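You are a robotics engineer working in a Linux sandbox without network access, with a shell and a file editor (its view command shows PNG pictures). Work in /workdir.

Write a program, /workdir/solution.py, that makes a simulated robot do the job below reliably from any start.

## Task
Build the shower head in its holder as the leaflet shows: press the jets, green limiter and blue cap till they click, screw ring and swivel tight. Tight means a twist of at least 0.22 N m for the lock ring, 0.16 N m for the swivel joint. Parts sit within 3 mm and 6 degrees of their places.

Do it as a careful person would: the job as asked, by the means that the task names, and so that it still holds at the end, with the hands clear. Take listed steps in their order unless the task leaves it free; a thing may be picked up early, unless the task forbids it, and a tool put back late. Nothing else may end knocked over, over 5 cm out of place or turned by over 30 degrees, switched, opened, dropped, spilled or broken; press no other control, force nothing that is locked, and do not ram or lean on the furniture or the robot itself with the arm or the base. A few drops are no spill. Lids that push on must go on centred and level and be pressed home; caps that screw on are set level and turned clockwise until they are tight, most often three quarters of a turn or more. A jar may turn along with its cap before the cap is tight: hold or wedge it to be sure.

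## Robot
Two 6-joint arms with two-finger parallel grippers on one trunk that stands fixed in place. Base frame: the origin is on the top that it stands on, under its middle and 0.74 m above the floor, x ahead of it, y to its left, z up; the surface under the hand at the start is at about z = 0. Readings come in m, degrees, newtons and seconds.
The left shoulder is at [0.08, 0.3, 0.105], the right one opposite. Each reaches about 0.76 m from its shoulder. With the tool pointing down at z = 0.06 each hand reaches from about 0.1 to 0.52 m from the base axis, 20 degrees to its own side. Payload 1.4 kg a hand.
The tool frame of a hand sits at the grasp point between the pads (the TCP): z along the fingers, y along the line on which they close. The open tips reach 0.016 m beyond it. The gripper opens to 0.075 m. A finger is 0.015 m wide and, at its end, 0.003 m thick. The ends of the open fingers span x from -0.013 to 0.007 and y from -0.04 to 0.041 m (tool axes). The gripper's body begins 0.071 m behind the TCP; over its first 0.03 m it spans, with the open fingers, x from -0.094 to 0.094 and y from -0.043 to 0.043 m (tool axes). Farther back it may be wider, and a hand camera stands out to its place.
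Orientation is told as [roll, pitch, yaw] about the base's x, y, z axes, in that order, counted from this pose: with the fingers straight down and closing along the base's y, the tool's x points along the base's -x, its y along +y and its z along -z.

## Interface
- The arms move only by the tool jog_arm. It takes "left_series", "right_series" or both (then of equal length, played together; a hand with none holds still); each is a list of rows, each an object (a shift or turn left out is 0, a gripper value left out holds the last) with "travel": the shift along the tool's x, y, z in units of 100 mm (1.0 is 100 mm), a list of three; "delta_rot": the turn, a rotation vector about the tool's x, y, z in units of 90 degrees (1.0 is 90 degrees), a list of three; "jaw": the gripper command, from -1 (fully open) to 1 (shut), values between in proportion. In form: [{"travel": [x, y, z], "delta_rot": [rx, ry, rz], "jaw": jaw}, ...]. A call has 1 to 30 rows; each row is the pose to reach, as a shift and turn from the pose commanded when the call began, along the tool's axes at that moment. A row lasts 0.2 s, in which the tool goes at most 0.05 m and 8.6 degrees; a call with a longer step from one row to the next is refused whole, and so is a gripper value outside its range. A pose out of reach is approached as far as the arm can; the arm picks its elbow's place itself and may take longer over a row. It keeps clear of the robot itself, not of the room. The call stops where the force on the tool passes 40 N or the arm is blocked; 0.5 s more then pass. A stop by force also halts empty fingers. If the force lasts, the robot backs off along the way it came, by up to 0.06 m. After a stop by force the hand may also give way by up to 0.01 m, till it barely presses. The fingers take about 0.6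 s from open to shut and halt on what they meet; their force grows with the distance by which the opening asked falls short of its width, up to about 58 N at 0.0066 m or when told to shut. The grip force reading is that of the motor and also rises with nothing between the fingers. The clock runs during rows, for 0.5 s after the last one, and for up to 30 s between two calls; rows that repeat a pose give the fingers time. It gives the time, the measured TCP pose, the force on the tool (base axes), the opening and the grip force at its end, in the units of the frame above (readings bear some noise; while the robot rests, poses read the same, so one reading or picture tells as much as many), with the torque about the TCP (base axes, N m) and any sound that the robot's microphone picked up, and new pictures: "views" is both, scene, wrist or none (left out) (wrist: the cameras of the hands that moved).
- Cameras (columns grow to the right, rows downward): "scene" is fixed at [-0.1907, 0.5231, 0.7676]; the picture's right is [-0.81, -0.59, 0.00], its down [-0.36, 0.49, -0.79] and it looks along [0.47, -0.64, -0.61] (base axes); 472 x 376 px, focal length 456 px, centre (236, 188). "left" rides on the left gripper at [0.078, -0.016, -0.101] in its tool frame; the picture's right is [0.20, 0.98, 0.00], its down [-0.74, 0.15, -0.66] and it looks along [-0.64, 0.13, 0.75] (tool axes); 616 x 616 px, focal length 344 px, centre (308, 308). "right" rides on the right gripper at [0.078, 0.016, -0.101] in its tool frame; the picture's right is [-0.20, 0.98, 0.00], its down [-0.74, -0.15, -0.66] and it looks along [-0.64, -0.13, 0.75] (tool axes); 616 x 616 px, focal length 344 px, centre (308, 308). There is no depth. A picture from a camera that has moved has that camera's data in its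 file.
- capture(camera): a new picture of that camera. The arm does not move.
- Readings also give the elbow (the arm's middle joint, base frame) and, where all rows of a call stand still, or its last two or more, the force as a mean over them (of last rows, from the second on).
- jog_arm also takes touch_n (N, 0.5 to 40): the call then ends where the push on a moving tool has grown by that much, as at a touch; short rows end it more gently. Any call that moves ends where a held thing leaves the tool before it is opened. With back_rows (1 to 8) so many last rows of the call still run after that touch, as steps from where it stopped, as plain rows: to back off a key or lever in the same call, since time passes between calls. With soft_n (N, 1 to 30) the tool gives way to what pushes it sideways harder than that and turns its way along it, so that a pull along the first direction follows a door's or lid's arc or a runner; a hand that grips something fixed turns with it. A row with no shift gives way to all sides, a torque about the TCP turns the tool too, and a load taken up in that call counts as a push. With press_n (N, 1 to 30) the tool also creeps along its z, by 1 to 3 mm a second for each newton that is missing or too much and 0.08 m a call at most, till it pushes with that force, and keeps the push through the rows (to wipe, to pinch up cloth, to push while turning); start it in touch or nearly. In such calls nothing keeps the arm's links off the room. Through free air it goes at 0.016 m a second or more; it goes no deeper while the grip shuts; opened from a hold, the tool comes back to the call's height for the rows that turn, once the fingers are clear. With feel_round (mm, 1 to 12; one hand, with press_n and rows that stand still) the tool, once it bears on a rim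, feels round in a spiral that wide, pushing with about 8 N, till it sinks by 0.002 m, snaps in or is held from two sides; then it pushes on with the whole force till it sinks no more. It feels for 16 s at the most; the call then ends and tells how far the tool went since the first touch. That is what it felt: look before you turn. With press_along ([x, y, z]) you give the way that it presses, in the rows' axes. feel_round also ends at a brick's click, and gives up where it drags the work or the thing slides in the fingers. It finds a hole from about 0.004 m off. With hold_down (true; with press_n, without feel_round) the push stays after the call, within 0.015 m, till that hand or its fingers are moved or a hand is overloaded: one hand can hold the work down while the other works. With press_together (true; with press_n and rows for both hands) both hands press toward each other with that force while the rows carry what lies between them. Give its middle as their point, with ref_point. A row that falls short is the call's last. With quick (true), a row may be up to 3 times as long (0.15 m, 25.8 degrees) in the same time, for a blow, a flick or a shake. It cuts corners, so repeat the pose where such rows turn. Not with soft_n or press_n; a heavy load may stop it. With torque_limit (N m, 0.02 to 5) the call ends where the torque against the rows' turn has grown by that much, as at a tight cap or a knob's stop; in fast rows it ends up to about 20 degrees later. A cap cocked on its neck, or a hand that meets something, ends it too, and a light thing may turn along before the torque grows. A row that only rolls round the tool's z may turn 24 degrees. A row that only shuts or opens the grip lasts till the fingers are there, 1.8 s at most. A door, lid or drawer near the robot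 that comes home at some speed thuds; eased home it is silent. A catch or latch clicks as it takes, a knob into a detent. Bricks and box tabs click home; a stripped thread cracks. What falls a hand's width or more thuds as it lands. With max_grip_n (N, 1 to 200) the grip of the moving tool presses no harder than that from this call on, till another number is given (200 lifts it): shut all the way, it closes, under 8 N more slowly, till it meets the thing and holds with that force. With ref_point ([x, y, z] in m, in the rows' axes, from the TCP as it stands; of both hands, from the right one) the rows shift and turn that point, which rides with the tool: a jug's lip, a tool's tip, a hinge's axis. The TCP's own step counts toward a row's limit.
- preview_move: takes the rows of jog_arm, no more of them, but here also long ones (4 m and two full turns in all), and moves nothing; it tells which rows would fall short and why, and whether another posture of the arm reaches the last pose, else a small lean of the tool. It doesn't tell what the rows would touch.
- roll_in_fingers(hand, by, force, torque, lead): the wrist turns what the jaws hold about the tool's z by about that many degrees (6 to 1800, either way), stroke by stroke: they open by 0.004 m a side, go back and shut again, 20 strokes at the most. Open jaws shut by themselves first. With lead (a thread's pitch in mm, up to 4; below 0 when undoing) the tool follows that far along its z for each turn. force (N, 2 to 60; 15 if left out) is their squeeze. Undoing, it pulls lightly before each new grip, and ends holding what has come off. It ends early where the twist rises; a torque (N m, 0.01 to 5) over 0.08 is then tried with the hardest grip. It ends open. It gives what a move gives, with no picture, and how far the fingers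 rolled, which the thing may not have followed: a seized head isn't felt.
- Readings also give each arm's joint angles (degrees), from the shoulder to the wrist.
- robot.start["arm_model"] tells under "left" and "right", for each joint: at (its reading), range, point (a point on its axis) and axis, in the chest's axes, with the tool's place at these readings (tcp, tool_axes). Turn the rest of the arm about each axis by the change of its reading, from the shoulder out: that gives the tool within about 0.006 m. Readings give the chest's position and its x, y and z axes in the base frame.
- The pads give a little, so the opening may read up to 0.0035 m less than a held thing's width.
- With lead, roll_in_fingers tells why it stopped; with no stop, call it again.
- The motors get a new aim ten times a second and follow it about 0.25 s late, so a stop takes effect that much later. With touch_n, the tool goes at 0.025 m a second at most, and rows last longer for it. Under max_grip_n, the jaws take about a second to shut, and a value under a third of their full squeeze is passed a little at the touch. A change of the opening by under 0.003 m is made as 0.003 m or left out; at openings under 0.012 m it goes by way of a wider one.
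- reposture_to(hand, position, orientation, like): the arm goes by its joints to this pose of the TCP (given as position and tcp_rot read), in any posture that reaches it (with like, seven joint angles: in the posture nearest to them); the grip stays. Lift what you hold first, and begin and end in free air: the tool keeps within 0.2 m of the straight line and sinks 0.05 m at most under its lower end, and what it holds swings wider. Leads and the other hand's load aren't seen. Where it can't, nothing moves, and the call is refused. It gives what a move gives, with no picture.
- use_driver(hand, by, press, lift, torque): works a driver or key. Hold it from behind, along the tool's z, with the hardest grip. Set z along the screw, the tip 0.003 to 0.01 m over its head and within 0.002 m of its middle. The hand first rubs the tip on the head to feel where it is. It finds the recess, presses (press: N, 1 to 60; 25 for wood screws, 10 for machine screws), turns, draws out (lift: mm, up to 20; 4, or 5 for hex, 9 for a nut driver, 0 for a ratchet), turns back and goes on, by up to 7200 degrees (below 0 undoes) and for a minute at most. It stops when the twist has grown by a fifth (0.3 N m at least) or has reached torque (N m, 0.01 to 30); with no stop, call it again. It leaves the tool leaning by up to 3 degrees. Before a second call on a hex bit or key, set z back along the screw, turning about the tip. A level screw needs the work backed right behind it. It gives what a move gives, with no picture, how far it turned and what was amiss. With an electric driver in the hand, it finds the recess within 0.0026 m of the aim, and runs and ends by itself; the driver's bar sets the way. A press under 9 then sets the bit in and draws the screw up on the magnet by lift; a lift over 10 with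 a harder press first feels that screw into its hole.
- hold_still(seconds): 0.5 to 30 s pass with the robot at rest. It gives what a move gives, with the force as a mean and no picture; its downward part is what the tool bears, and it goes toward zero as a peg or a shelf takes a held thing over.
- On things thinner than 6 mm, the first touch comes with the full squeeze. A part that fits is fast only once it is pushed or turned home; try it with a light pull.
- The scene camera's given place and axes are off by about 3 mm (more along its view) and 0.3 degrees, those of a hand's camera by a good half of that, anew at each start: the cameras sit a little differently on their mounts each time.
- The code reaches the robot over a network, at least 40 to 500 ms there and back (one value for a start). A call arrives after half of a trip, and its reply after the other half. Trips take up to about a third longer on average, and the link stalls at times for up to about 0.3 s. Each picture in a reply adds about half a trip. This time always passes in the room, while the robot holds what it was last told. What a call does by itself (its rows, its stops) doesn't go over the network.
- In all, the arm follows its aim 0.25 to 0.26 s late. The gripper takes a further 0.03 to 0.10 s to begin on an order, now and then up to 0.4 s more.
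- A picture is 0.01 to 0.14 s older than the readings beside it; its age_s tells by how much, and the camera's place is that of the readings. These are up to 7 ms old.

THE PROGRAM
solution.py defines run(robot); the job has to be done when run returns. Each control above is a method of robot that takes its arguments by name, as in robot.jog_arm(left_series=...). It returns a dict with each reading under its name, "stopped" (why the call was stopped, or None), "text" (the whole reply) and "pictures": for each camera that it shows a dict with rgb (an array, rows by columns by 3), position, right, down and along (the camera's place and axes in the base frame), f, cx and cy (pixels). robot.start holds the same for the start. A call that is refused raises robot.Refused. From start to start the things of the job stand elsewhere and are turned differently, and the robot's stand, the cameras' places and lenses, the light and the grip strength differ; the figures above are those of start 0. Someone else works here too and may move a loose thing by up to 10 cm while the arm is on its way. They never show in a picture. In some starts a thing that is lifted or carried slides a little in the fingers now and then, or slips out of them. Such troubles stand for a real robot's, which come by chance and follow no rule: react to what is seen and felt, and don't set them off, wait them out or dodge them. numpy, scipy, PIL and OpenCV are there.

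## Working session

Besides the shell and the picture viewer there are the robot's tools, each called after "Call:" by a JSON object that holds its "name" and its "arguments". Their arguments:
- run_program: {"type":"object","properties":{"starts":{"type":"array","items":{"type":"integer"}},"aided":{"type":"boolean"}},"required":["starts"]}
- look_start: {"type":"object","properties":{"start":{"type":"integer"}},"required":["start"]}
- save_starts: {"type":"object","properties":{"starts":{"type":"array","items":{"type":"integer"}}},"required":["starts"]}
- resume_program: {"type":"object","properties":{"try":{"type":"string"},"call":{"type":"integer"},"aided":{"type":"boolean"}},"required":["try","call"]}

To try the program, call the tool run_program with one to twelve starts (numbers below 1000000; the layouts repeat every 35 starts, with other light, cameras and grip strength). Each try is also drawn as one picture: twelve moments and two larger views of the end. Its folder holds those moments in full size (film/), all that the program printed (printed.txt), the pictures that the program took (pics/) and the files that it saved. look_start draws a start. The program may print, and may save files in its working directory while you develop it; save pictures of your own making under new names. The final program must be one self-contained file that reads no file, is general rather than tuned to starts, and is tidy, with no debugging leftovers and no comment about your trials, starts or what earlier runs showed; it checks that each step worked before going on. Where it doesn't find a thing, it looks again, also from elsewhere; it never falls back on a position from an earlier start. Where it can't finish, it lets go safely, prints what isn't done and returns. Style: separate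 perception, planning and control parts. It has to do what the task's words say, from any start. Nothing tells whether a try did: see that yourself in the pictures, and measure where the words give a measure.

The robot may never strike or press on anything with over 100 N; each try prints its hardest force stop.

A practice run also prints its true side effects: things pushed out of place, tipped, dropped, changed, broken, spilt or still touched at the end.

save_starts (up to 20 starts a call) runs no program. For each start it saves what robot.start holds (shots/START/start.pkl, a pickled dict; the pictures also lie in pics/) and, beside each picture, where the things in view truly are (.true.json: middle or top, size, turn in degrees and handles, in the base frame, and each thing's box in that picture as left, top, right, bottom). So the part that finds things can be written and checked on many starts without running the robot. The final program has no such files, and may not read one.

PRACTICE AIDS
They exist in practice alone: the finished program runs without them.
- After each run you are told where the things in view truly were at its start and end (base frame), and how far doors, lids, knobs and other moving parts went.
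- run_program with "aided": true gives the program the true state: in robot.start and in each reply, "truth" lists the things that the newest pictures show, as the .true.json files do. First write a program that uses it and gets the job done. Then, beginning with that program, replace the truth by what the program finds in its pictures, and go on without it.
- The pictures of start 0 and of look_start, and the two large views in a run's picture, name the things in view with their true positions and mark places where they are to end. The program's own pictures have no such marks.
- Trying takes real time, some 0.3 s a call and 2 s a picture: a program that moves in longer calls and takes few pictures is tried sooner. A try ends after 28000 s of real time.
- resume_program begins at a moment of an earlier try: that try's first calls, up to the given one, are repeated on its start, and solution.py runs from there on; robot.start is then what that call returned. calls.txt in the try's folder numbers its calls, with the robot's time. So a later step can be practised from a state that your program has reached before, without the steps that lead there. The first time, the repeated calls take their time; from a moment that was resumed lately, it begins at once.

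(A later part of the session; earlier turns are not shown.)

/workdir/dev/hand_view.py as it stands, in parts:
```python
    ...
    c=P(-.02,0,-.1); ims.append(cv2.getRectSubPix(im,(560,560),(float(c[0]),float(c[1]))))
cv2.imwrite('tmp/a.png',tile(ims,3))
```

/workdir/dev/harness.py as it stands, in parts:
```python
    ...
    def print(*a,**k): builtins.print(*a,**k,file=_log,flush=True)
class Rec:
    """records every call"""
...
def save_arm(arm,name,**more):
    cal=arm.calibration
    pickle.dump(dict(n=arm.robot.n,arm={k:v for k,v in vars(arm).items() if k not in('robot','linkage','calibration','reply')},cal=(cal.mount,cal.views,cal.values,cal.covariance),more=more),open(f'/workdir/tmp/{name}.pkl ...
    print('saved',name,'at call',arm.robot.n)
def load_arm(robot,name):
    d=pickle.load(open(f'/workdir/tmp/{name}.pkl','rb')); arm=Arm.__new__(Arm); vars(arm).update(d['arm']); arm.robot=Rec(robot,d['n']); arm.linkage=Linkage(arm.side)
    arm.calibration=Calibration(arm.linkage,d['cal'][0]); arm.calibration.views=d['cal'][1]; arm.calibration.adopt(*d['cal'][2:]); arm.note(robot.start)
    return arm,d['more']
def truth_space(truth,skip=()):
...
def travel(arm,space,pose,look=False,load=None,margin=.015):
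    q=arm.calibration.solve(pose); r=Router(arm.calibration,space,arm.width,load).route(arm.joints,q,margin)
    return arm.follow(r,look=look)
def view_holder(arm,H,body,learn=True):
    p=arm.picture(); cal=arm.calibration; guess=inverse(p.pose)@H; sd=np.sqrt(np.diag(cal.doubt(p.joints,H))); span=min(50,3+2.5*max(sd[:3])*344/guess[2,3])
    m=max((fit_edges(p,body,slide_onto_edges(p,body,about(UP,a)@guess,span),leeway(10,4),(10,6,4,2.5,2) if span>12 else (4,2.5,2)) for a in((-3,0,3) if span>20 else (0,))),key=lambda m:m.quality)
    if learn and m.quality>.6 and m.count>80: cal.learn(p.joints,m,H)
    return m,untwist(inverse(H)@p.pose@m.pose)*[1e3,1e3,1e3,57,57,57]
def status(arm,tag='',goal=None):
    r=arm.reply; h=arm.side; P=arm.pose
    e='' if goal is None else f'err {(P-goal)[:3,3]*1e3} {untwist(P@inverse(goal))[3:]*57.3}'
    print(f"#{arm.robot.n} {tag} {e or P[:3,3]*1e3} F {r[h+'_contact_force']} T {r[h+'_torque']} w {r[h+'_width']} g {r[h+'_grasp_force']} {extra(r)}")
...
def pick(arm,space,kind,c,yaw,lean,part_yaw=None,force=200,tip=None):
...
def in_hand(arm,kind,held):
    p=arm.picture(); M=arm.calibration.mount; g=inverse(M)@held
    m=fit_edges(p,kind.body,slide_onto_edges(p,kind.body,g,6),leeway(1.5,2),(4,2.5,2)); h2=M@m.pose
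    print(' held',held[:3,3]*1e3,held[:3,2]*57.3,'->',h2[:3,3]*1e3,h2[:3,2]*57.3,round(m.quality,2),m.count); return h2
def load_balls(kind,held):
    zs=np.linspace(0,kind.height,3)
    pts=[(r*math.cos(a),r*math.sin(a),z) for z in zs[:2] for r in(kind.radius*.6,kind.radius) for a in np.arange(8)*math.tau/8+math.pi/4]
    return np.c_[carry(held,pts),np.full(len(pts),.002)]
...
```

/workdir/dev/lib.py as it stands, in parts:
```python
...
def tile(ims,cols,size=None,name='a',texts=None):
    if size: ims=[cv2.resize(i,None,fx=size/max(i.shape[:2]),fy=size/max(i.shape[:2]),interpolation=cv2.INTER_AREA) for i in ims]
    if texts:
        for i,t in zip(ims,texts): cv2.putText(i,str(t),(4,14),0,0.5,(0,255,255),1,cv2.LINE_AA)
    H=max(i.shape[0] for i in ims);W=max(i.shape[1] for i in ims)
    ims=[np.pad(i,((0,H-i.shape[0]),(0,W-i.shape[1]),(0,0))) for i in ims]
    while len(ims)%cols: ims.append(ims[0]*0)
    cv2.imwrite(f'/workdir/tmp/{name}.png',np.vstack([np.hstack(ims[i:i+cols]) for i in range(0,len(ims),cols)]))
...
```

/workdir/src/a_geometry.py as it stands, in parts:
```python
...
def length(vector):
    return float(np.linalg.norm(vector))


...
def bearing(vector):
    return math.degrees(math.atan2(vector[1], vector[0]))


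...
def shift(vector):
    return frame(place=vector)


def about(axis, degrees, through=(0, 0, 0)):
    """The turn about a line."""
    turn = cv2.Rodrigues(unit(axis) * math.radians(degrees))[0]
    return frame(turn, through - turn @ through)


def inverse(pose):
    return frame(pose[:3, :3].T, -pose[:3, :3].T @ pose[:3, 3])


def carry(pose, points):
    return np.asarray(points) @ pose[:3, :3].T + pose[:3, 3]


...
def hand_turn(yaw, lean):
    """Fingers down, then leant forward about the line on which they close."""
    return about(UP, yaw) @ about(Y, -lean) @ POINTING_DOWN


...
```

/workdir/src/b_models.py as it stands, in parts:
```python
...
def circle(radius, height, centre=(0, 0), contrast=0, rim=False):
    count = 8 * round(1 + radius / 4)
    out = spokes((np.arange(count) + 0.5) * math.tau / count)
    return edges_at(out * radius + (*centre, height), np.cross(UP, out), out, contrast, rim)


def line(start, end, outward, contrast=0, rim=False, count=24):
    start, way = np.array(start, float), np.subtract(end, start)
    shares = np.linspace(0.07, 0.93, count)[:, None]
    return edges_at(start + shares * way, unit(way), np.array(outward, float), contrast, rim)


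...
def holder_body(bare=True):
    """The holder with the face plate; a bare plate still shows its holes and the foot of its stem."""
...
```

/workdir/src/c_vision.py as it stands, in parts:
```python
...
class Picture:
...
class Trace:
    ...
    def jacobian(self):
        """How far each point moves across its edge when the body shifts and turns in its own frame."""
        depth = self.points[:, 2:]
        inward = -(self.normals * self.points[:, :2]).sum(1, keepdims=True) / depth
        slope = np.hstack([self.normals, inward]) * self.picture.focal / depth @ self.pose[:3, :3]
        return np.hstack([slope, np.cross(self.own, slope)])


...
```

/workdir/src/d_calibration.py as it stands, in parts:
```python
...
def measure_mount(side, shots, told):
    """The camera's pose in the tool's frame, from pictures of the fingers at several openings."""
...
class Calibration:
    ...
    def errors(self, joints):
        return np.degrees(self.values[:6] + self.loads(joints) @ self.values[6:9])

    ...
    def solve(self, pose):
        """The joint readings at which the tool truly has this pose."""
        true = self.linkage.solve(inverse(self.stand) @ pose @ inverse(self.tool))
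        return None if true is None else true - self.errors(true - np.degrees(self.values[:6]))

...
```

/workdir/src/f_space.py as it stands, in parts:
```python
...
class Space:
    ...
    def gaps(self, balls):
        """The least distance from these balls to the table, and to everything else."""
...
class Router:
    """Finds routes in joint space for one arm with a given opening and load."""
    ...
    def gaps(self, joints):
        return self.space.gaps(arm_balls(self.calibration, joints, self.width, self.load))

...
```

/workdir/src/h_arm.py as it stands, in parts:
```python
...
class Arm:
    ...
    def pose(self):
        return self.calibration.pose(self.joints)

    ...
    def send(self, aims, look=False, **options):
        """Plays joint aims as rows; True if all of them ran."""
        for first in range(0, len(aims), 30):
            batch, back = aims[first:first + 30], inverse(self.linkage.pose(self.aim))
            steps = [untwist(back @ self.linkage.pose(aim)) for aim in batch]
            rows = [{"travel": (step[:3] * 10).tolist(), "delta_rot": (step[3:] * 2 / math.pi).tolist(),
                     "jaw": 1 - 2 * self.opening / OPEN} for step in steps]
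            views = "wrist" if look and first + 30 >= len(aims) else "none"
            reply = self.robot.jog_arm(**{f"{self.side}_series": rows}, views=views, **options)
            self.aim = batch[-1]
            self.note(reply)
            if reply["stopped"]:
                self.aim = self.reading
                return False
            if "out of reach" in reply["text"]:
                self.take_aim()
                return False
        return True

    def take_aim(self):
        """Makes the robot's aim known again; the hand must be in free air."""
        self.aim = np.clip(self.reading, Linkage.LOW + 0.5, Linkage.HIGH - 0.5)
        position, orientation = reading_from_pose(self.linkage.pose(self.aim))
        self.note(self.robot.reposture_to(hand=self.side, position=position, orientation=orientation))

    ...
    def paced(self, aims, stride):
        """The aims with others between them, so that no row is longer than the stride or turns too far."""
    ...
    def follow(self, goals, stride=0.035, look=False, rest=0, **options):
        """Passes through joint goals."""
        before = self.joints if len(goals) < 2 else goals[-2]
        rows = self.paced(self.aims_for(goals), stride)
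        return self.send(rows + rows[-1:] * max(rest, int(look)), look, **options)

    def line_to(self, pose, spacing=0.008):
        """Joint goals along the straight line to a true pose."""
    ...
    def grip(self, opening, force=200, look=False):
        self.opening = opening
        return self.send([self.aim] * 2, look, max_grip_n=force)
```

View /workdir/start0/pics/000_right.png

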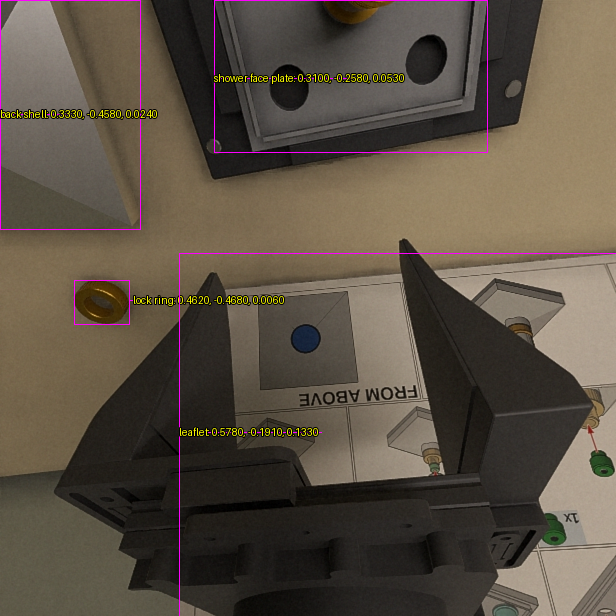

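```bash
cd /workdir; cat >> dev/harness.py <<'E'
def all_truth(start):
    seen={}
    for f in glob.glob(f'/workdir/shots/{start}/pics/*.true.json'):
        for t in json.load(open(f))['things']: seen[(t['name'],tuple(t['centre'][:2]))]=t
    return list(seen.values())
def views(arm,space,c,N,zs,gap,off=(18,35),seed=0):
    rng=np.random.default_rng(seed); out=[]; az=bearing(np.array(c)-arm.linkage.root); R=Router(arm.calibration,space,OPEN)
    for i in range(3000):
        yaw=az+rng.uniform(-90,90); lean=rng.uniform(-10,35); z=rng.uniform(*zs)
        back=(z+.1)*math.tan(math.radians(lean+rng.uniform(*off)))-.1
        P=shift(np.array([c[0],c[1],z])+about(UP,yaw)[:3,:3]@[-back,rng.uniform(-.01,.01),0])@hand_turn(yaw,lean)
        q=arm.calibration.solve(P)
        if arm.linkage.room(q)>3 and R.gap(q)>gap: out.append((yaw,P))
        if len(out)>=N: break
    return [P for _,P in sorted(out,key=lambda a:a[0])]
def begin(robot,start,name):
    rec=Rec(robot); arm=Arm(rec,'right'); truth=all_truth(start); space=truth_space(truth)
    t=[t for t in truth if 'plate' in t['name']][0]; c=t['centre']; H=shift((c[0],c[1],0))@about(UP,t['yaw']+90); body=holder_body()
    arm.take_aim(); shots=[]
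    for w in(.075,.04):
        arm.grip(w,look=True); shots.append((Picture(arm.reply['pictures']['right']),arm.width))
    arm.grip(OPEN); arm.calibration.mount=measure_mount('right',shots,arm.told_mount)
    for P in views(arm,space,c,7,(.12,.22),.04):
        travel(arm,space,P,look=True,margin=.03); m,e=view_holder(arm,H,body); print(rec.n,round(m.quality,2),m.count,e)
    save_arm(arm,name,H=H,truth=truth); return arm,dict(H=H,truth=truth)
def best_yaw(arm,space,place,G,ups,width,yaws=None,want=0):
    az=bearing(place-arm.linkage.root); R=Router(arm.calibration,space,width); out=[]
    for yaw in (az+np.arange(-100,101,10) if yaws is None else yaws):
        qs=[arm.calibration.solve(shift(place+UP*u)@about(UP,yaw)@inverse(G)) for u in ups]
        room=min(map(arm.linkage.room,qs))
        if room>1: out.append((min(min(R.gaps(q)[1] for q in qs),.012)*1e3+min(room,8)*.5-abs(yaw-az-want)*.03,yaw,room))
    return max(out) if out else None
def near_truth(arm,H,r=.09): return [(t['name'][:5],t['centre'],t['tilt'],t['yaw']) for t in arm.reply.get('truth',[]) if length(np.array(t['centre'][:2])-H[:2,3])<r]
KP=np.array([80,80,80,10,10,10.])
def push_aim(arm,q,point,F,T=(0,0,0)):
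    J=arm.linkage.jacobian(q+arm.calibration.errors(q),carry(inverse(arm.calibration.stand),point)); return q+np.degrees(J.T@np.r_[F,T]/KP)
E
cat > solution.py <<'E'
exec(open('/workdir/dev/harness.py').read())
def run(robot):
    arm,more=begin(robot,18,'cal18'); rec=arm.robot; truth=more['truth']; H=more['H']; space=truth_space(truth); body=holder_body()
    held=pick(arm,space,JET,np.array([.34,-.027]),45,15)
    hole=H@shift((-.034,.034,.02)); yaw=10
    goal=lambda up:shift(hole[:3,3]+UP*up)@about(UP,yaw)@inverse(held)
    part=lambda:(arm.pose@held)[:3,3]-hole[:3,3]
    travel(arm,space,goal(.03),look=True,load=load_balls(JET,held),margin=.012)
    m,e=view_holder(arm,H,body); print(round(m.quality,2),m.count,e); held=in_hand(arm,JET,held)
    arm.follow(arm.line_to(goal(.004),.004),look=True); status(arm,'above',goal(.004))
    m,e=view_holder(arm,H,body); print(round(m.quality,2),m.count,e); held=in_hand(arm,JET,held)
    save_arm(arm,'jet18',H=H,truth=truth,held=held)
    for k in range(4):
        for i in range(5):
            arm.follow([arm.calibration.solve(goal(.002))]); print('   set',part()*1e3)
            if length(part()[:2])<.0004: break
        arm.follow(arm.line_to(goal(-.005),.002),look=True); print('down',part()*1e3,near_truth(arm,H)); status(arm)
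        if part()[2]<-.002: break
    q=arm.joints
    for F in (3,6,9,12,16,20,25,30):
        arm.send([push_aim(arm,q,(arm.pose@held)[:3,3],-UP*F)]*2,look=F in(12,30)); print(F,part()*1e3,near_truth(arm,H)); status(arm)
    arm.send([arm.joints]*2); print(part()*1e3); arm.grip(.04); arm.follow(arm.line_to(goal(.03)),look=True); print(near_truth(arm,H))
E
```

```text
(no output)
```

Call:
{"name": "run_program", "arguments": {"starts": [18], "aided": true}}

```text
start 18: the program crashed; ended at 59 s after 46 calls; force stops 0; side effects: sh jet1 is still touched; picture: runs/015_start18/film.png
truly, at the start (base frame, m): water spreader middle [0.291, 0.082, 0.007], turned -106.0 degrees; back shell middle [0.327, -0.649, 0.024], turned -5.0 degrees; grit filter middle [0.252, -0.099, 0.011], turned -1.0 degrees; jet insert middle [0.472, -0.317, 0.01], turned 177.0 degrees; jet insert middle [0.34, -0.027, 0.01], turned 34.0 degrees; jet insert middle [0.432, -0.168, 0.01], turned -76.0 degrees; jet insert middle [0.411, -0.001, 0.01], turned 146.0 degrees; lock ring middle [0.234, -0.419, 0.006], turned -162.0 degrees; flow limiter middle [0.179, -0.552, 0.008], turned -127.0 degrees; swivel joint middle [0.154, -0.356, 0.016], turned -60.0 degrees; dust cap middle [0.236, -0.169, 0.009], turned 133.0 degrees; shower face plate middle [0.36, -0.308, 0.053], turned -90.0 degrees; leaflet middle [0.615, -0.281, 0.133], turned -92.0 degrees
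truly, at the end (base frame, m): water spreader middle [0.291, 0.082, 0.007], turned -106.0 degrees; back shell middle [0.327, -0.649, 0.024], turned -5.0 degrees; grit filter middle [0.252, -0.099, 0.011], turned -1.0 degrees; jet insert middle [0.472, -0.317, 0.01], turned 177.0 degrees; jet insert middle [0.325, -0.274, 0.023], turned -1.0 degrees; jet insert middle [0.432, -0.168, 0.01], turned -76.0 degrees; jet insert middle [0.411, -0.001, 0.01], turned 146.0 degrees; lock ring middle [0.234, -0.419, 0.006], turned -162.0 degrees; flow limiter middle [0.179, -0.552, 0.008], turned -127.0 degrees; swivel joint middle [0.154, -0.356, 0.016], turned -60.0 degrees; dust cap middle [0.236, -0.169, 0.009], turned 133.0 degrees; shower face plate middle [0.36, -0.308, 0.053], turned -90.0 degrees; leaflet middle [0.615, -0.281, 0.133], turned -92.0 degrees
Traceback (most recent call last):
  File "solution.py", line 22, in run
    arm.send([arm.joints]*2); print(part()*1e3); arm.grip(.04); arm.follow(arm.line_to(goal(.03)),look=True); print(near_truth(arm,H))
    ~~~~~~~~^^^^^^^^^^^^^^^^
  File "/workdir/src/h_arm.py", line 51, in send
    reply = self.robot.jog_arm(**{f"{self.side}_series": rows}, views=views, **options)
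  File "<string>", line 15, in call
Refused: row 1 steps farther than a row can; nothing moved
```

```bash
cd /workdir; cat dev/last.sh; sh dev/last.sh 250
```

```text
cat $(ls -d /workdir/runs/* | tail -1)/log.txt | cut -c1-${1:-260}
5 0.9 328 [-2.43 -6.98 -0.73 -2.29  1.61  0.13]
6 0.89 361 [ 0.29 -0.01  0.15  0.01 -0.15  0.04]
7 0.75 308 [-1.07  1.51  0.36  0.08  0.05  0.  ]
8 0.89 309 [-1.05  1.45 -0.28  0.08 -0.14  0.35]
9 0.93 356 [ 0.35 -0.16 -0.55 -0.01 -0.11  0.04]
10 0.91 355 [ 0.48 -0.81  0.01 -0.14  0.24 -0.17]
11 0.9 323 [ 0.43 -0.13 -0.01 -0.05  0.06 -0.03]
saved cal18 at call 11
 hover [338.67 -25.28   0.04] 0.93 85
 near [338.85 -24.83   0.22] 0.89 86
#14 down err [-0.98 -0.51 -1.47] [-0.34  0.39  0.02] F [0.3, 0.6, 1.0] T [-0.01, 0.0, 0.04] w 0.046 g 0.1 
#18 settled 3 err [-1.34 -0.16 -0.6 ] [-0.17  0.   -0.07] F [1.0, 0.3, 0.2] T [0.0, 0.01, 0.02] w 0.046 g 0.1 
 low [338.64 -24.37  -0.11] 0.86 89
#20 grip err [-0.92 -0.02 -0.37] [-0.02 -0.15  0.05] F [0.8, 0.7, 0.6] T [0.01, 0.0, 0.03] w 0.0203 g 57.1 
#21 lifted [336.11 -27.59  69.97] F [-1.6, -0.2, -0.9] T [0.01, -0.03, 0.0] w 0.0203 g 56.8 
 held [ 3.11 -0.29 28.78] [-14.37  -0.51 -55.47] -> [ 2.47  0.02 29.27] [-13.57  -0.29 -55.67] 0.97 49
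0.86 308 [ 0.31  0.66 -0.32 -0.01  0.15 -0.03]
 held [ 2.47  0.02 29.27] [-13.57  -0.29 -55.67] -> [ 2.56  0.09 28.92] [-12.77  -0.03 -55.86] 0.83 48
#23 above err [-1.46 -0.45 -1.66] [ 0.1   0.24 -0.3 ] F [-0.3, 0.1, 1.6] T [0.02, 0.04, 0.0] w 0.0203 g 57.1 
0.85 267 [-0.08  0.7   0.15 -0.12  0.07  0.02]
 held [ 2.56  0.09 28.92] [-12.77  -0.03 -55.86] -> [ 2.69  0.2  28.73] [-12.36  -0.2  -55.95] 0.83 48
saved jet18 at call 23
   set [-1.75 -0.14  0.46]
   set [1.38 2.3  2.69]
   set [-3.23  0.41 -0.53]
   set [-0.17  0.27  2.69]
down [-0.06 -0.54 -1.53] [('jet i', [0.325, -0.275, 0.03], 3, -2.0), ('showe', [0.36, -0.308, 0.053], 0, -90.0)]
#28  [ 322.61 -275.17   47.12] F [-0.2, 0.2, 8.7] T [-0.01, 0.09, -0.02] w 0.0203 g 57.2 
   set [-3.16  0.99  0.56]
   set [0.88 0.42 2.91]
   set [-0.35 -0.73  2.13]
   set [0.79 0.61 0.18]
   set [-0.68  0.7   1.  ]
down [-1.42 -0.79 -1.19] [('jet i', [0.323, -0.275, 0.03], 2, -2.0), ('showe', [0.36, -0.308, 0.053], 0, -90.0)]
#34  [ 321.12 -275.54   47.45] F [-0.2, 0.3, 6.9] T [0.02, 0.07, 0.0] w 0.0203 g 56.6 
   set [-4.04 -0.81 -0.37]
   set [-0.33  0.14 -0.7 ]
down [ 0.3   0.05 -4.94] [('jet i', [0.325, -0.274, 0.026], 2, -2.0), ('showe', [0.36, -0.308, 0.053], 0, -90.0)]
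#37  [ 322.56 -274.64   43.66] F [1.4, 0.6, 0.4] T [0.02, 0.06, 0.01] w 0.0203 g 57.1 
3 [ 0.68  0.06 -6.66] [('jet i', [0.325, -0.274, 0.024], 2, -1.0), ('showe', [0.36, -0.308, 0.053], 0, -90.0)]
#38  [ 322.83 -274.59   41.93] F [-1.0, -1.0, 1.4] T [0.04, -0.06, 0.01] w 0.0203 g 56.8 
6 [ 0.72 -0.52 -6.77] [('jet i', [0.325, -0.274, 0.024], 2, -2.0), ('showe', [0.36, -0.308, 0.053], 0, -90.0)]
#39  [ 322.9  -275.21   41.82] F [1.3, 0.1, 3.7] T [0.02, -0.01, -0.05] w 0.0203 g 56.9 
9 [ 0.54  0.08 -7.09] [('jet i', [0.325, -0.274, 0.024], 2, -2.0), ('showe', [0.36, -0.308, 0.053], 0, -90.0)]
#40  [ 322.78 -274.61   41.51] F [-0.3, -0.5, 6.3] T [0.01, -0.09, 0.01] w 0.0203 g 56.9 
12 [-0.01  0.78 -7.09] [('jet i', [0.325, -0.274, 0.024], 2, -2.0), ('showe', [0.36, -0.308, 0.053], 0, -90.0)]
#41  [ 322.23 -273.92   41.51] F [1.2, -0.5, 9.8] T [0.04, -0.07, 0.0] w 0.0203 g 57.0 
16 [-0.37  0.8  -7.51] [('jet i', [0.325, -0.274, 0.024], 2, -2.0), ('showe', [0.36, -0.308, 0.053], 0, -90.0)]
#42  [ 321.91 -273.83   41.09] F [-0.1, -0.2, 13.4] T [0.07, -0.11, -0.02] w 0.0203 g 56.2 
20 [ 0.01 -0.23 -8.6 ] [('jet i', [0.325, -0.274, 0.023], 1, -1.0), ('showe', [0.36, -0.308, 0.053], 0, -90.0)]
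#43  [ 322.29 -274.91   40.  ] F [0.3, 0.4, 15.7] T [0.07, -0.21, -0.02] w 0.0203 g 56.8 heard: snap
25 [-0.86  0.12 -9.02] [('jet i', [0.325, -0.274, 0.023], 1, -1.0), ('showe', [0.36, -0.308, 0.053], 0, -90.0)]
#44  [ 321.48 -274.53   39.59] F [0.2, -0.6, 20.9] T [0.11, -0.2, 0.0] w 0.0203 g 57.0 
30 [ -4.07   0.85 -12.88] [('jet i', [0.325, -0.274, 0.023], 1, -1.0), ('showe', [0.36, -0.308, 0.053], 0, -90.0)]
#45  [ 318.75 -273.73   35.79] F [-0.5, 0.0, 21.8] T [0.13, -0.27, -0.04] w 0.0203 g 57.1 
```

```bash
cd /workdir; cat > tmp/t1.py <<'E'
exec(open('/workdir/dev/harness.py').read())
import matplotlib; matplotlib.use('Agg'); import matplotlib.pyplot as plt
D=[d for d in pickle.load(open('tmp/joint.pkl','rb')) if d[0]=='stair']
A=np.array([d[1] for d in D]); R=np.array([d[2] for d in D]); 
f,ax=plt.subplots(3,2,figsize=(13,9))
for j,a in enumerate(ax.ravel()):
    a.plot(A[:,j]-A[0,j],'.-',ms=3); a.plot(R[:,j]-A[0,j],'.-',ms=3); a.plot(A[:,j]-R[:,j],'.-',ms=3); a.grid()
plt.tight_layout(); plt.savefig('tmp/a.png',dpi=85)
E
python3 tmp/t1.py
```

```text
Traceback (most recent call last):
  File "/workdir/tmp/t1.py", line 2, in <module>
    import matplotlib; matplotlib.use('Agg'); import matplotlib.pyplot as plt
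    ^^^^^^^^^^^^^^^^^
ModuleNotFoundError: No module named 'matplotlib'
```

View /workdir/tmp/a.png

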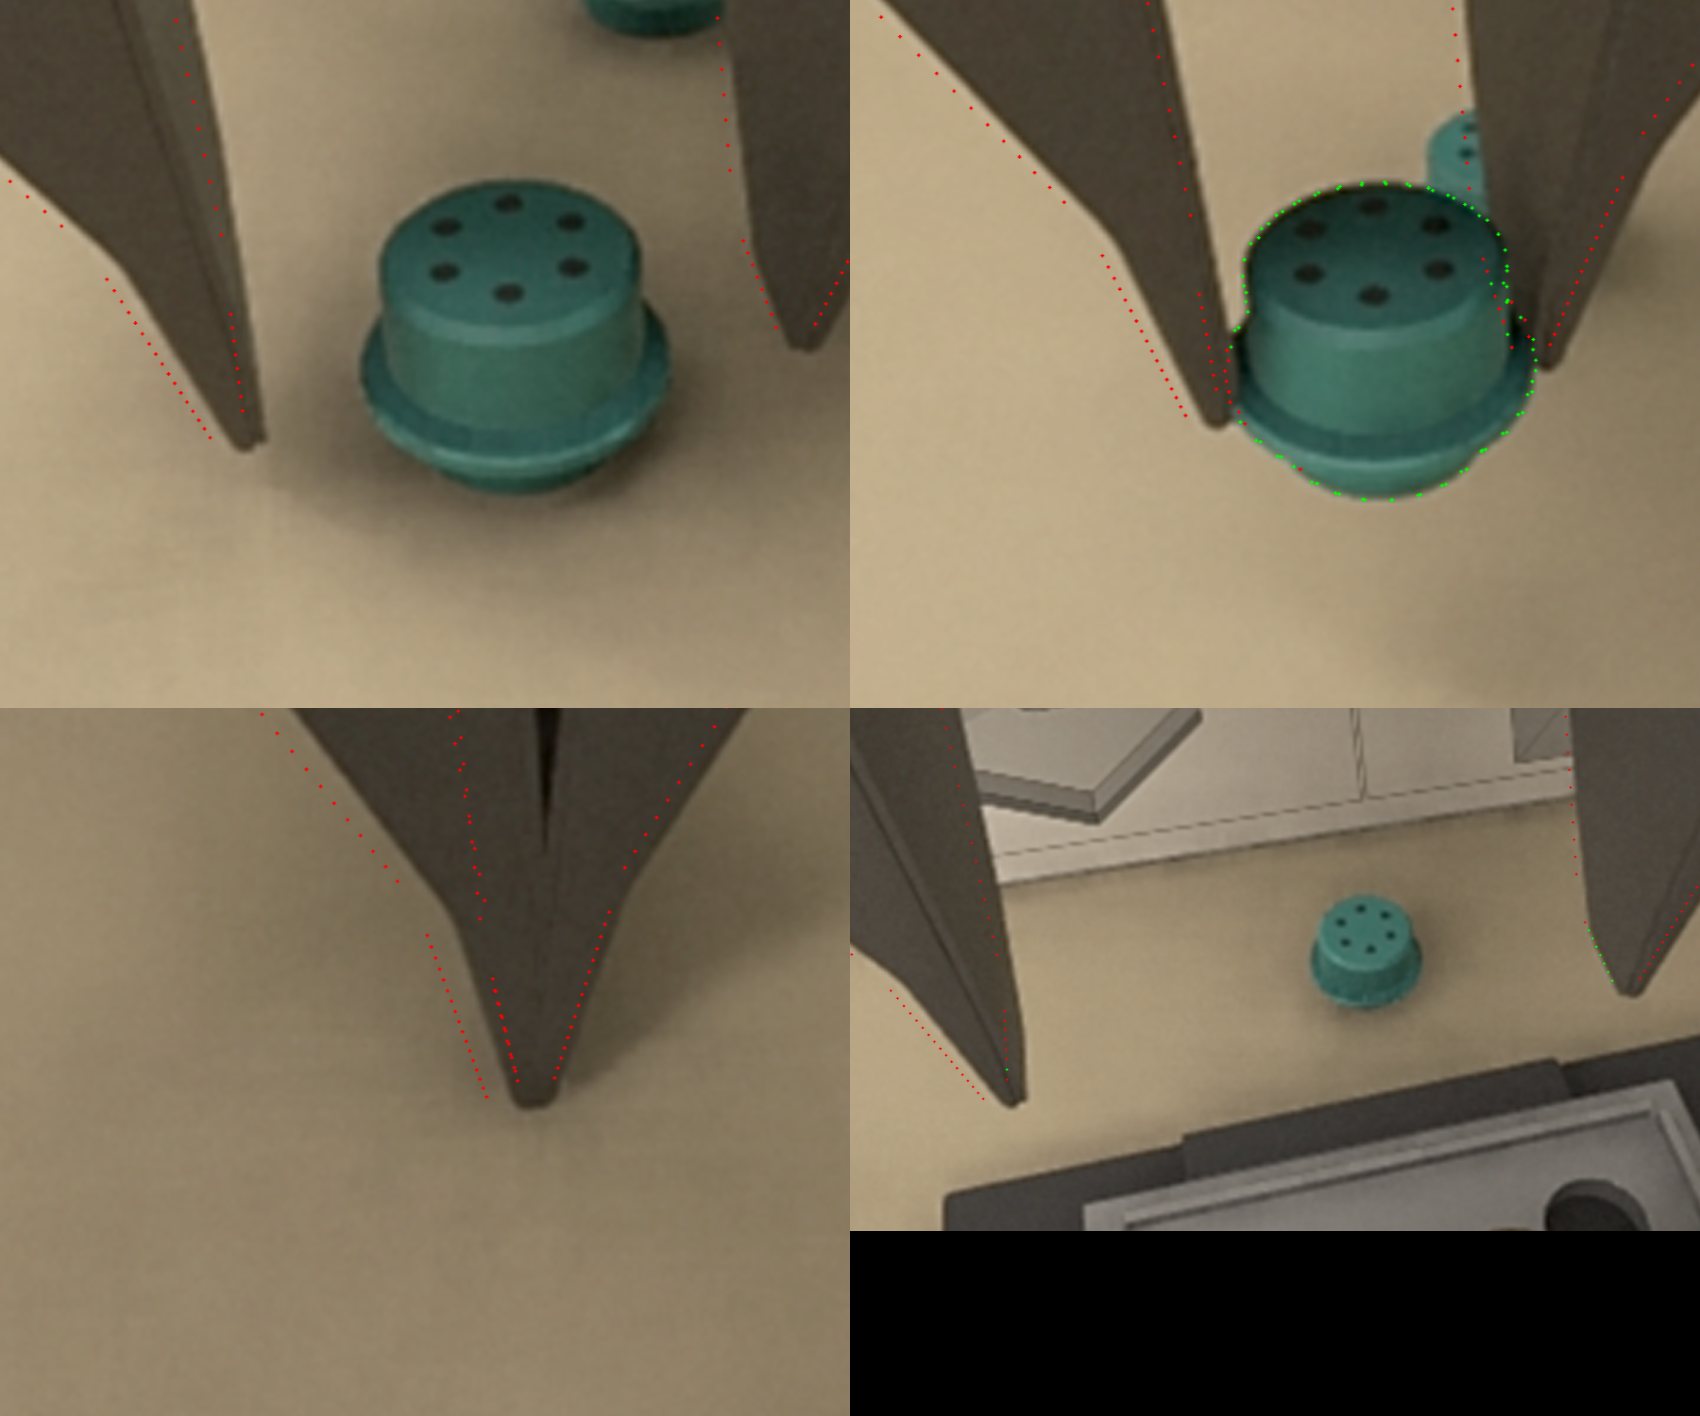

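```bash
cd /workdir; cat >> dev/lib.py <<'E'
def plot(series,W=520,H=270,title='',x=None):
    im=np.full((H,W,3),255,np.uint8); lo=min(np.min(s) for s in series); hi=max(np.max(s) for s in series)+1e-9
    step=10**math.floor(math.log10((hi-lo)/2.5)); step*=5 if (hi-lo)/step>20 else 2 if (hi-lo)/step>10 else 1
    Y_=lambda v:int(H-8-(v-lo)/(hi-lo)*(H-24))
    for v in np.arange(math.ceil(lo/step)*step,hi,step): cv2.line(im,(0,Y_(v)),(W,Y_(v)),(215,215,215)); cv2.putText(im,f'{v:.3g}',(0,Y_(v)),0,.35,(0,0,0),1,cv2.LINE_AA)
    for s,c in zip(series,[(200,0,0),(0,0,220),(0,150,0),(0,140,220),(150,0,150),(0,0,0)]):
        xs=np.arange(len(s)) if x is None else np.array(x); pts=[(int(30+(W-35)*(a-xs.min())/(np.ptp(xs)+1e-9)),Y_(v)) for a,v in zip(xs,s)]
        cv2.polylines(im,[np.array(pts)],False,c,1,cv2.LINE_AA)
        for p in pts: cv2.circle(im,p,1,c,-1)
    cv2.putText(im,title,(W//2,12),0,.45,(0,0,0),1,cv2.LINE_AA); return im
E
cat > tmp/t1.py <<'E'
exec(open('/workdir/dev/harness.py').read())
D=[d for d in pickle.load(open('tmp/joint.pkl','rb')) if d[0]=='stair']
A=np.array([d[1] for d in D]); R=np.array([d[2] for d in D]); 
tile([plot([A[:,j]-A[0,j],R[:,j]-A[0,j],A[:,j]-R[:,j]],title=f'j{j+1}') for j in range(6)],2)
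E
python3 tmp/t1.py
```

```text
Traceback (most recent call last):
  File "/workdir/tmp/t1.py", line 2, in <module>
    D=[d for d in pickle.load(open('tmp/joint.pkl','rb')) if d[0]=='stair']
                              ~~~~^^^^^^^^^^^^^^^^^^^^^^
FileNotFoundError: [Errno 2] No such file or directory: 'tmp/joint.pkl'
```

View /workdir/tmp/a.png

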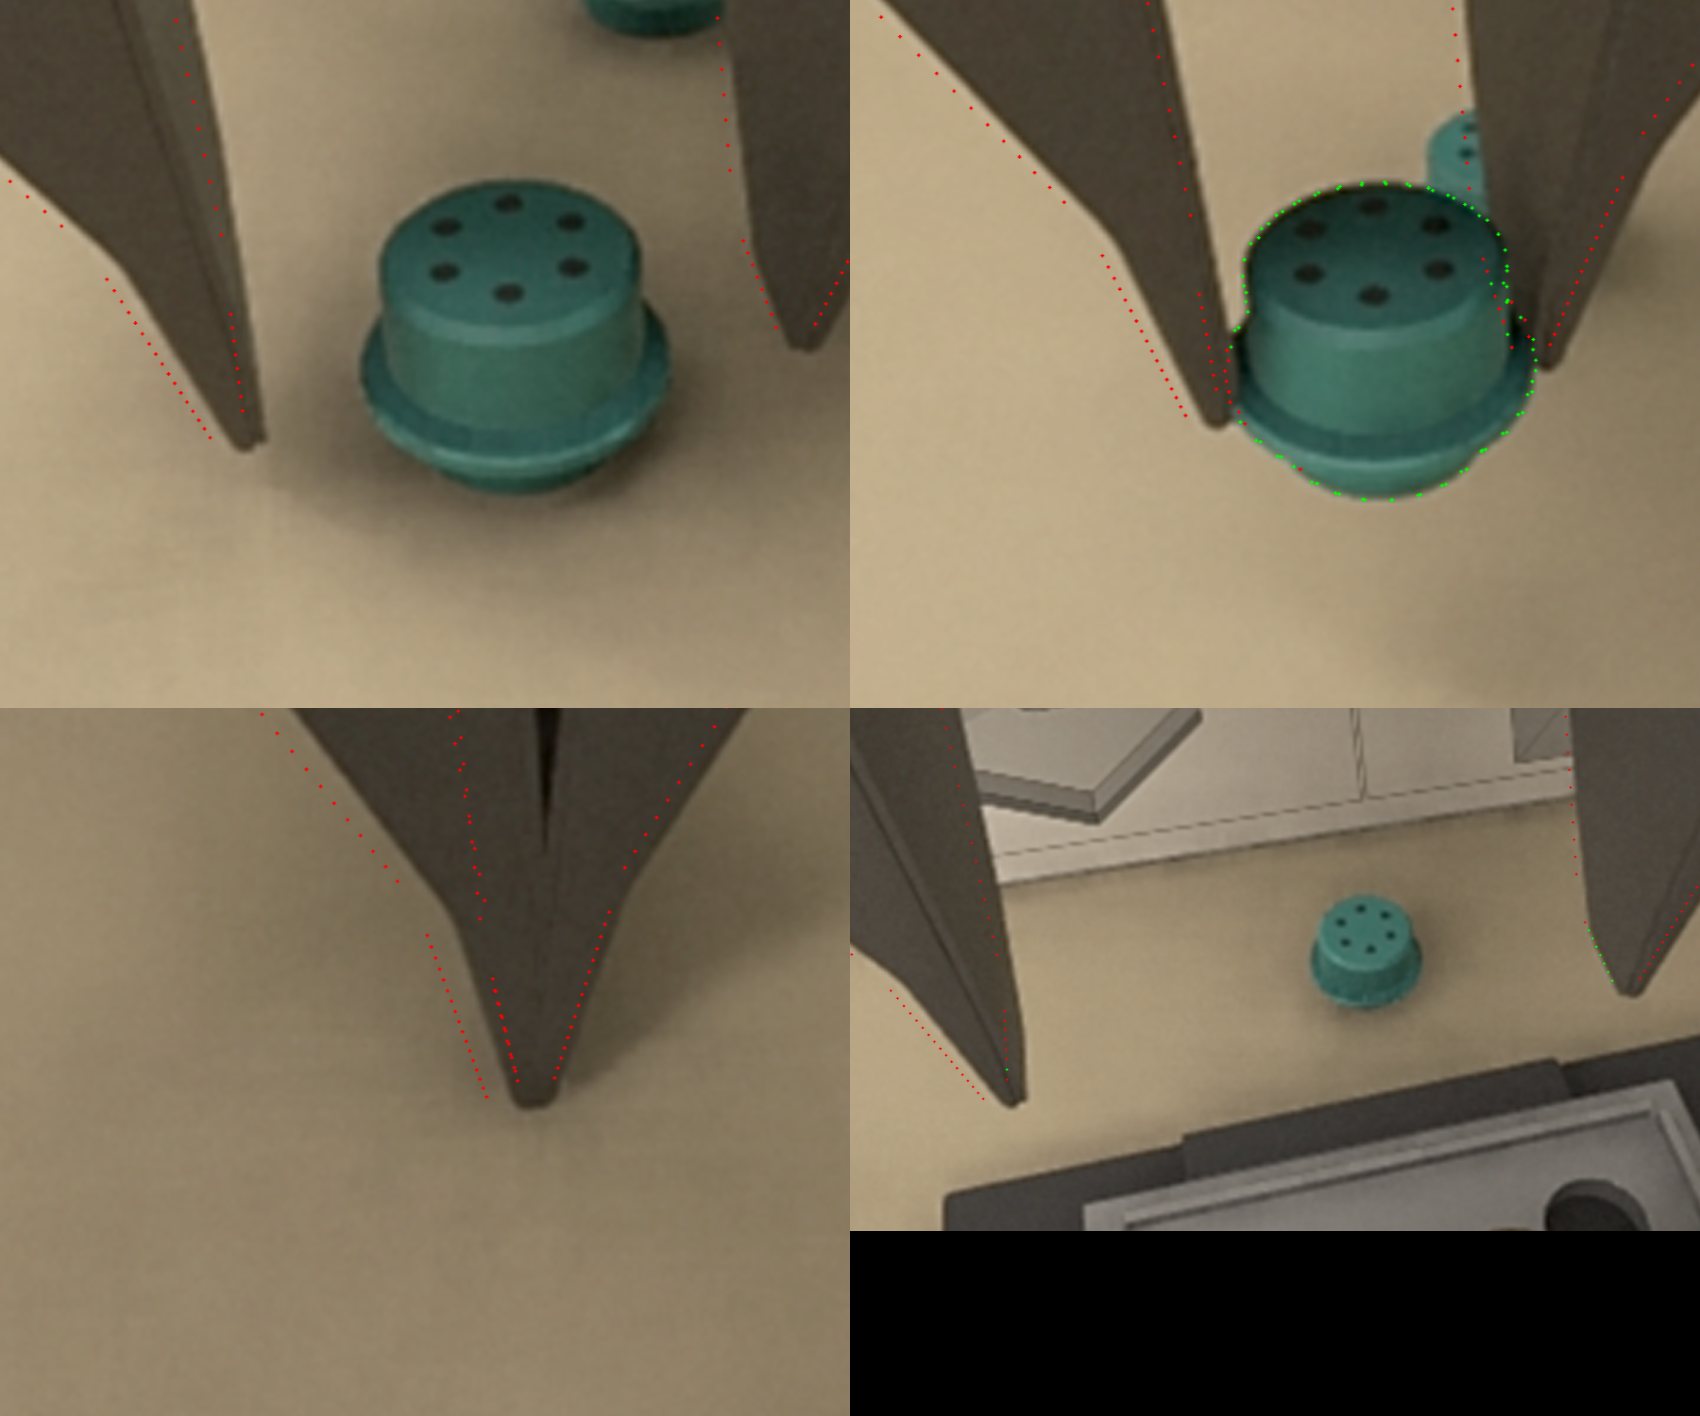

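```bash
cd /workdir; cat > solution.py <<'E'
exec(open('/workdir/dev/harness.py').read())
def run(robot):
    arm,more=load_arm(robot,'jet18'); rec=arm.robot; truth=more['truth']; H=more['H']; held=more['held']; space=truth_space(truth); body=holder_body()
    hole=H@shift((-.034,.034,.02)); yaw=10
    goal=lambda up:shift(hole[:3,3]+UP*up)@about(UP,yaw)@inverse(held)
    arm.follow(arm.line_to(goal(.04))); rng=np.random.default_rng(0); D=[]
    q0=arm.calibration.solve(goal(.025)); q1=arm.calibration.solve(goal(.04)); print(q0,q1-q0)
    J=arm.linkage.jacobian(q0,(arm.linkage.pose(q0)@held)[:3,3])[:3]*math.pi/180*1e3; print(J)
    for name,d,n in(('one',2.0,1),('three',2.0,3),('six',2.5,6),('small',1.5,1)):
        E=[]
        for i in range(7):
            q=q0+rng.normal(size=6)*.15; s=np.where(q1>q0,1,-1)
            arm.send([q+s*d]*3+[q+s*d*(1-(k+1)/n) for k in range(n)]); E.append(arm.reading-q)
        E=np.array(E); print(name,'mean',E.mean(0),'sd',E.std(0),'xyz sd',(E@J.T).std(0))
    for a in np.r_[np.arange(0,1.6,.1),np.arange(1.6,-1.6,-.1),np.arange(-1.6,1,.1)]:
        arm.send([q0+a]); D.append((arm.aim.copy(),arm.reading.copy()))
    pickle.dump(D,open('/workdir/tmp/joint.pkl','wb'))
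E
python3 - <<'E'
import re
s=open('/workdir/src/h_arm.py').read()
s=s.replace('''        """Plays joint aims as rows; True if all of them ran."""
''','''        """Plays joint aims as rows; True if all of them ran."""
        aims = self.paced(aims, 0.045)
''')
open('/workdir/src/h_arm.py','w').write(s)
E
```

```text
(no output)
```

Call:
{"name": "resume_program", "arguments": {"try": "015_start18", "call": 23, "aided": true}}

```text
start 18: the program ran to its end; ended at 146 s after 103 calls; force stops 0; side effects: sh jet1 is still touched; picture: runs/016_start18/film.png
truly, at the start (base frame, m): water spreader middle [0.291, 0.082, 0.007], turned -106.0 degrees; back shell middle [0.327, -0.649, 0.024], turned -5.0 degrees; grit filter middle [0.252, -0.099, 0.011], turned -1.0 degrees; jet insert middle [0.472, -0.317, 0.01], turned 177.0 degrees; jet insert middle [0.34, -0.027, 0.01], turned 34.0 degrees; jet insert middle [0.432, -0.168, 0.01], turned -76.0 degrees; jet insert middle [0.411, -0.001, 0.01], turned 146.0 degrees; lock ring middle [0.234, -0.419, 0.006], turned -162.0 degrees; flow limiter middle [0.179, -0.552, 0.008], turned -127.0 degrees; swivel joint middle [0.154, -0.356, 0.016], turned -60.0 degrees; dust cap middle [0.236, -0.169, 0.009], turned 133.0 degrees; shower face plate middle [0.36, -0.308, 0.053], turned -90.0 degrees; leaflet middle [0.615, -0.281, 0.133], turned -92.0 degrees
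truly, at the end (base frame, m): water spreader middle [0.291, 0.082, 0.007], turned -106.0 degrees; back shell middle [0.327, -0.649, 0.024], turned -5.0 degrees; grit filter middle [0.252, -0.099, 0.011], turned -1.0 degrees; jet insert middle [0.472, -0.317, 0.01], turned 177.0 degrees; jet insert middle [0.319, -0.274, 0.052], turned -2.0 degrees; jet insert middle [0.432, -0.168, 0.01], turned -76.0 degrees; jet insert middle [0.411, -0.001, 0.01], turned 146.0 degrees; lock ring middle [0.234, -0.419, 0.006], turned -162.0 degrees; flow limiter middle [0.179, -0.552, 0.008], turned -127.0 degrees; swivel joint middle [0.154, -0.356, 0.016], turned -60.0 degrees; dust cap middle [0.236, -0.169, 0.009], turned 133.0 degrees; shower face plate middle [0.36, -0.308, 0.053], turned -90.0 degrees; leaflet middle [0.615, -0.281, 0.133], turned -92.0 degrees
```

```bash
cd /workdir; sh dev/last.sh 250; cat > tmp/t1.py <<'E'
exec(open('/workdir/dev/harness.py').read())
D=pickle.load(open('tmp/joint.pkl','rb'))
A=np.array([d[0] for d in D]); R=np.array([d[1] for d in D]); 
tile([plot([A[:,j]-A[0,j],R[:,j]-A[0,j],A[:,j]-R[:,j]],title=f'j{j+1}') for j in range(6)],2)
E
python3 tmp/t1.py
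```

```text
[  6.73  -1.18 116.91  53.26  91.67  -2.89] [-0.   -0.59 -2.89  3.48 -0.   -0.  ]
[[-0.41 -1.06 -5.64 -4.73  0.37 -0.13]
 [ 4.64 -0.13 -0.66 -0.56 -3.34  0.8 ]
 [ 0.   -4.31 -4.4  -0.1   0.13 -0.03]]
one mean [-0.28 -0.76 -0.46  0.53 -0.37 -0.29] sd [0.07 0.11 0.17 0.18 0.08 0.14] xyz sd [0.62 0.5  0.39]
three mean [-0.25 -0.47 -0.32  0.34 -0.47 -0.36] sd [0.1  0.15 0.09 0.05 0.03 0.15] xyz sd [0.54 0.51 0.4 ]
six mean [-0.3  -0.44 -0.39  0.48 -0.53 -0.45] sd [0.08 0.1  0.12 0.18 0.06 0.11] xyz sd [0.34 0.44 0.53]
small mean [-0.26 -0.61 -0.34  0.27 -0.24 -0.34] sd [0.11 0.22 0.23 0.14 0.12 0.18] xyz sd [0.59 0.63 0.38]
```

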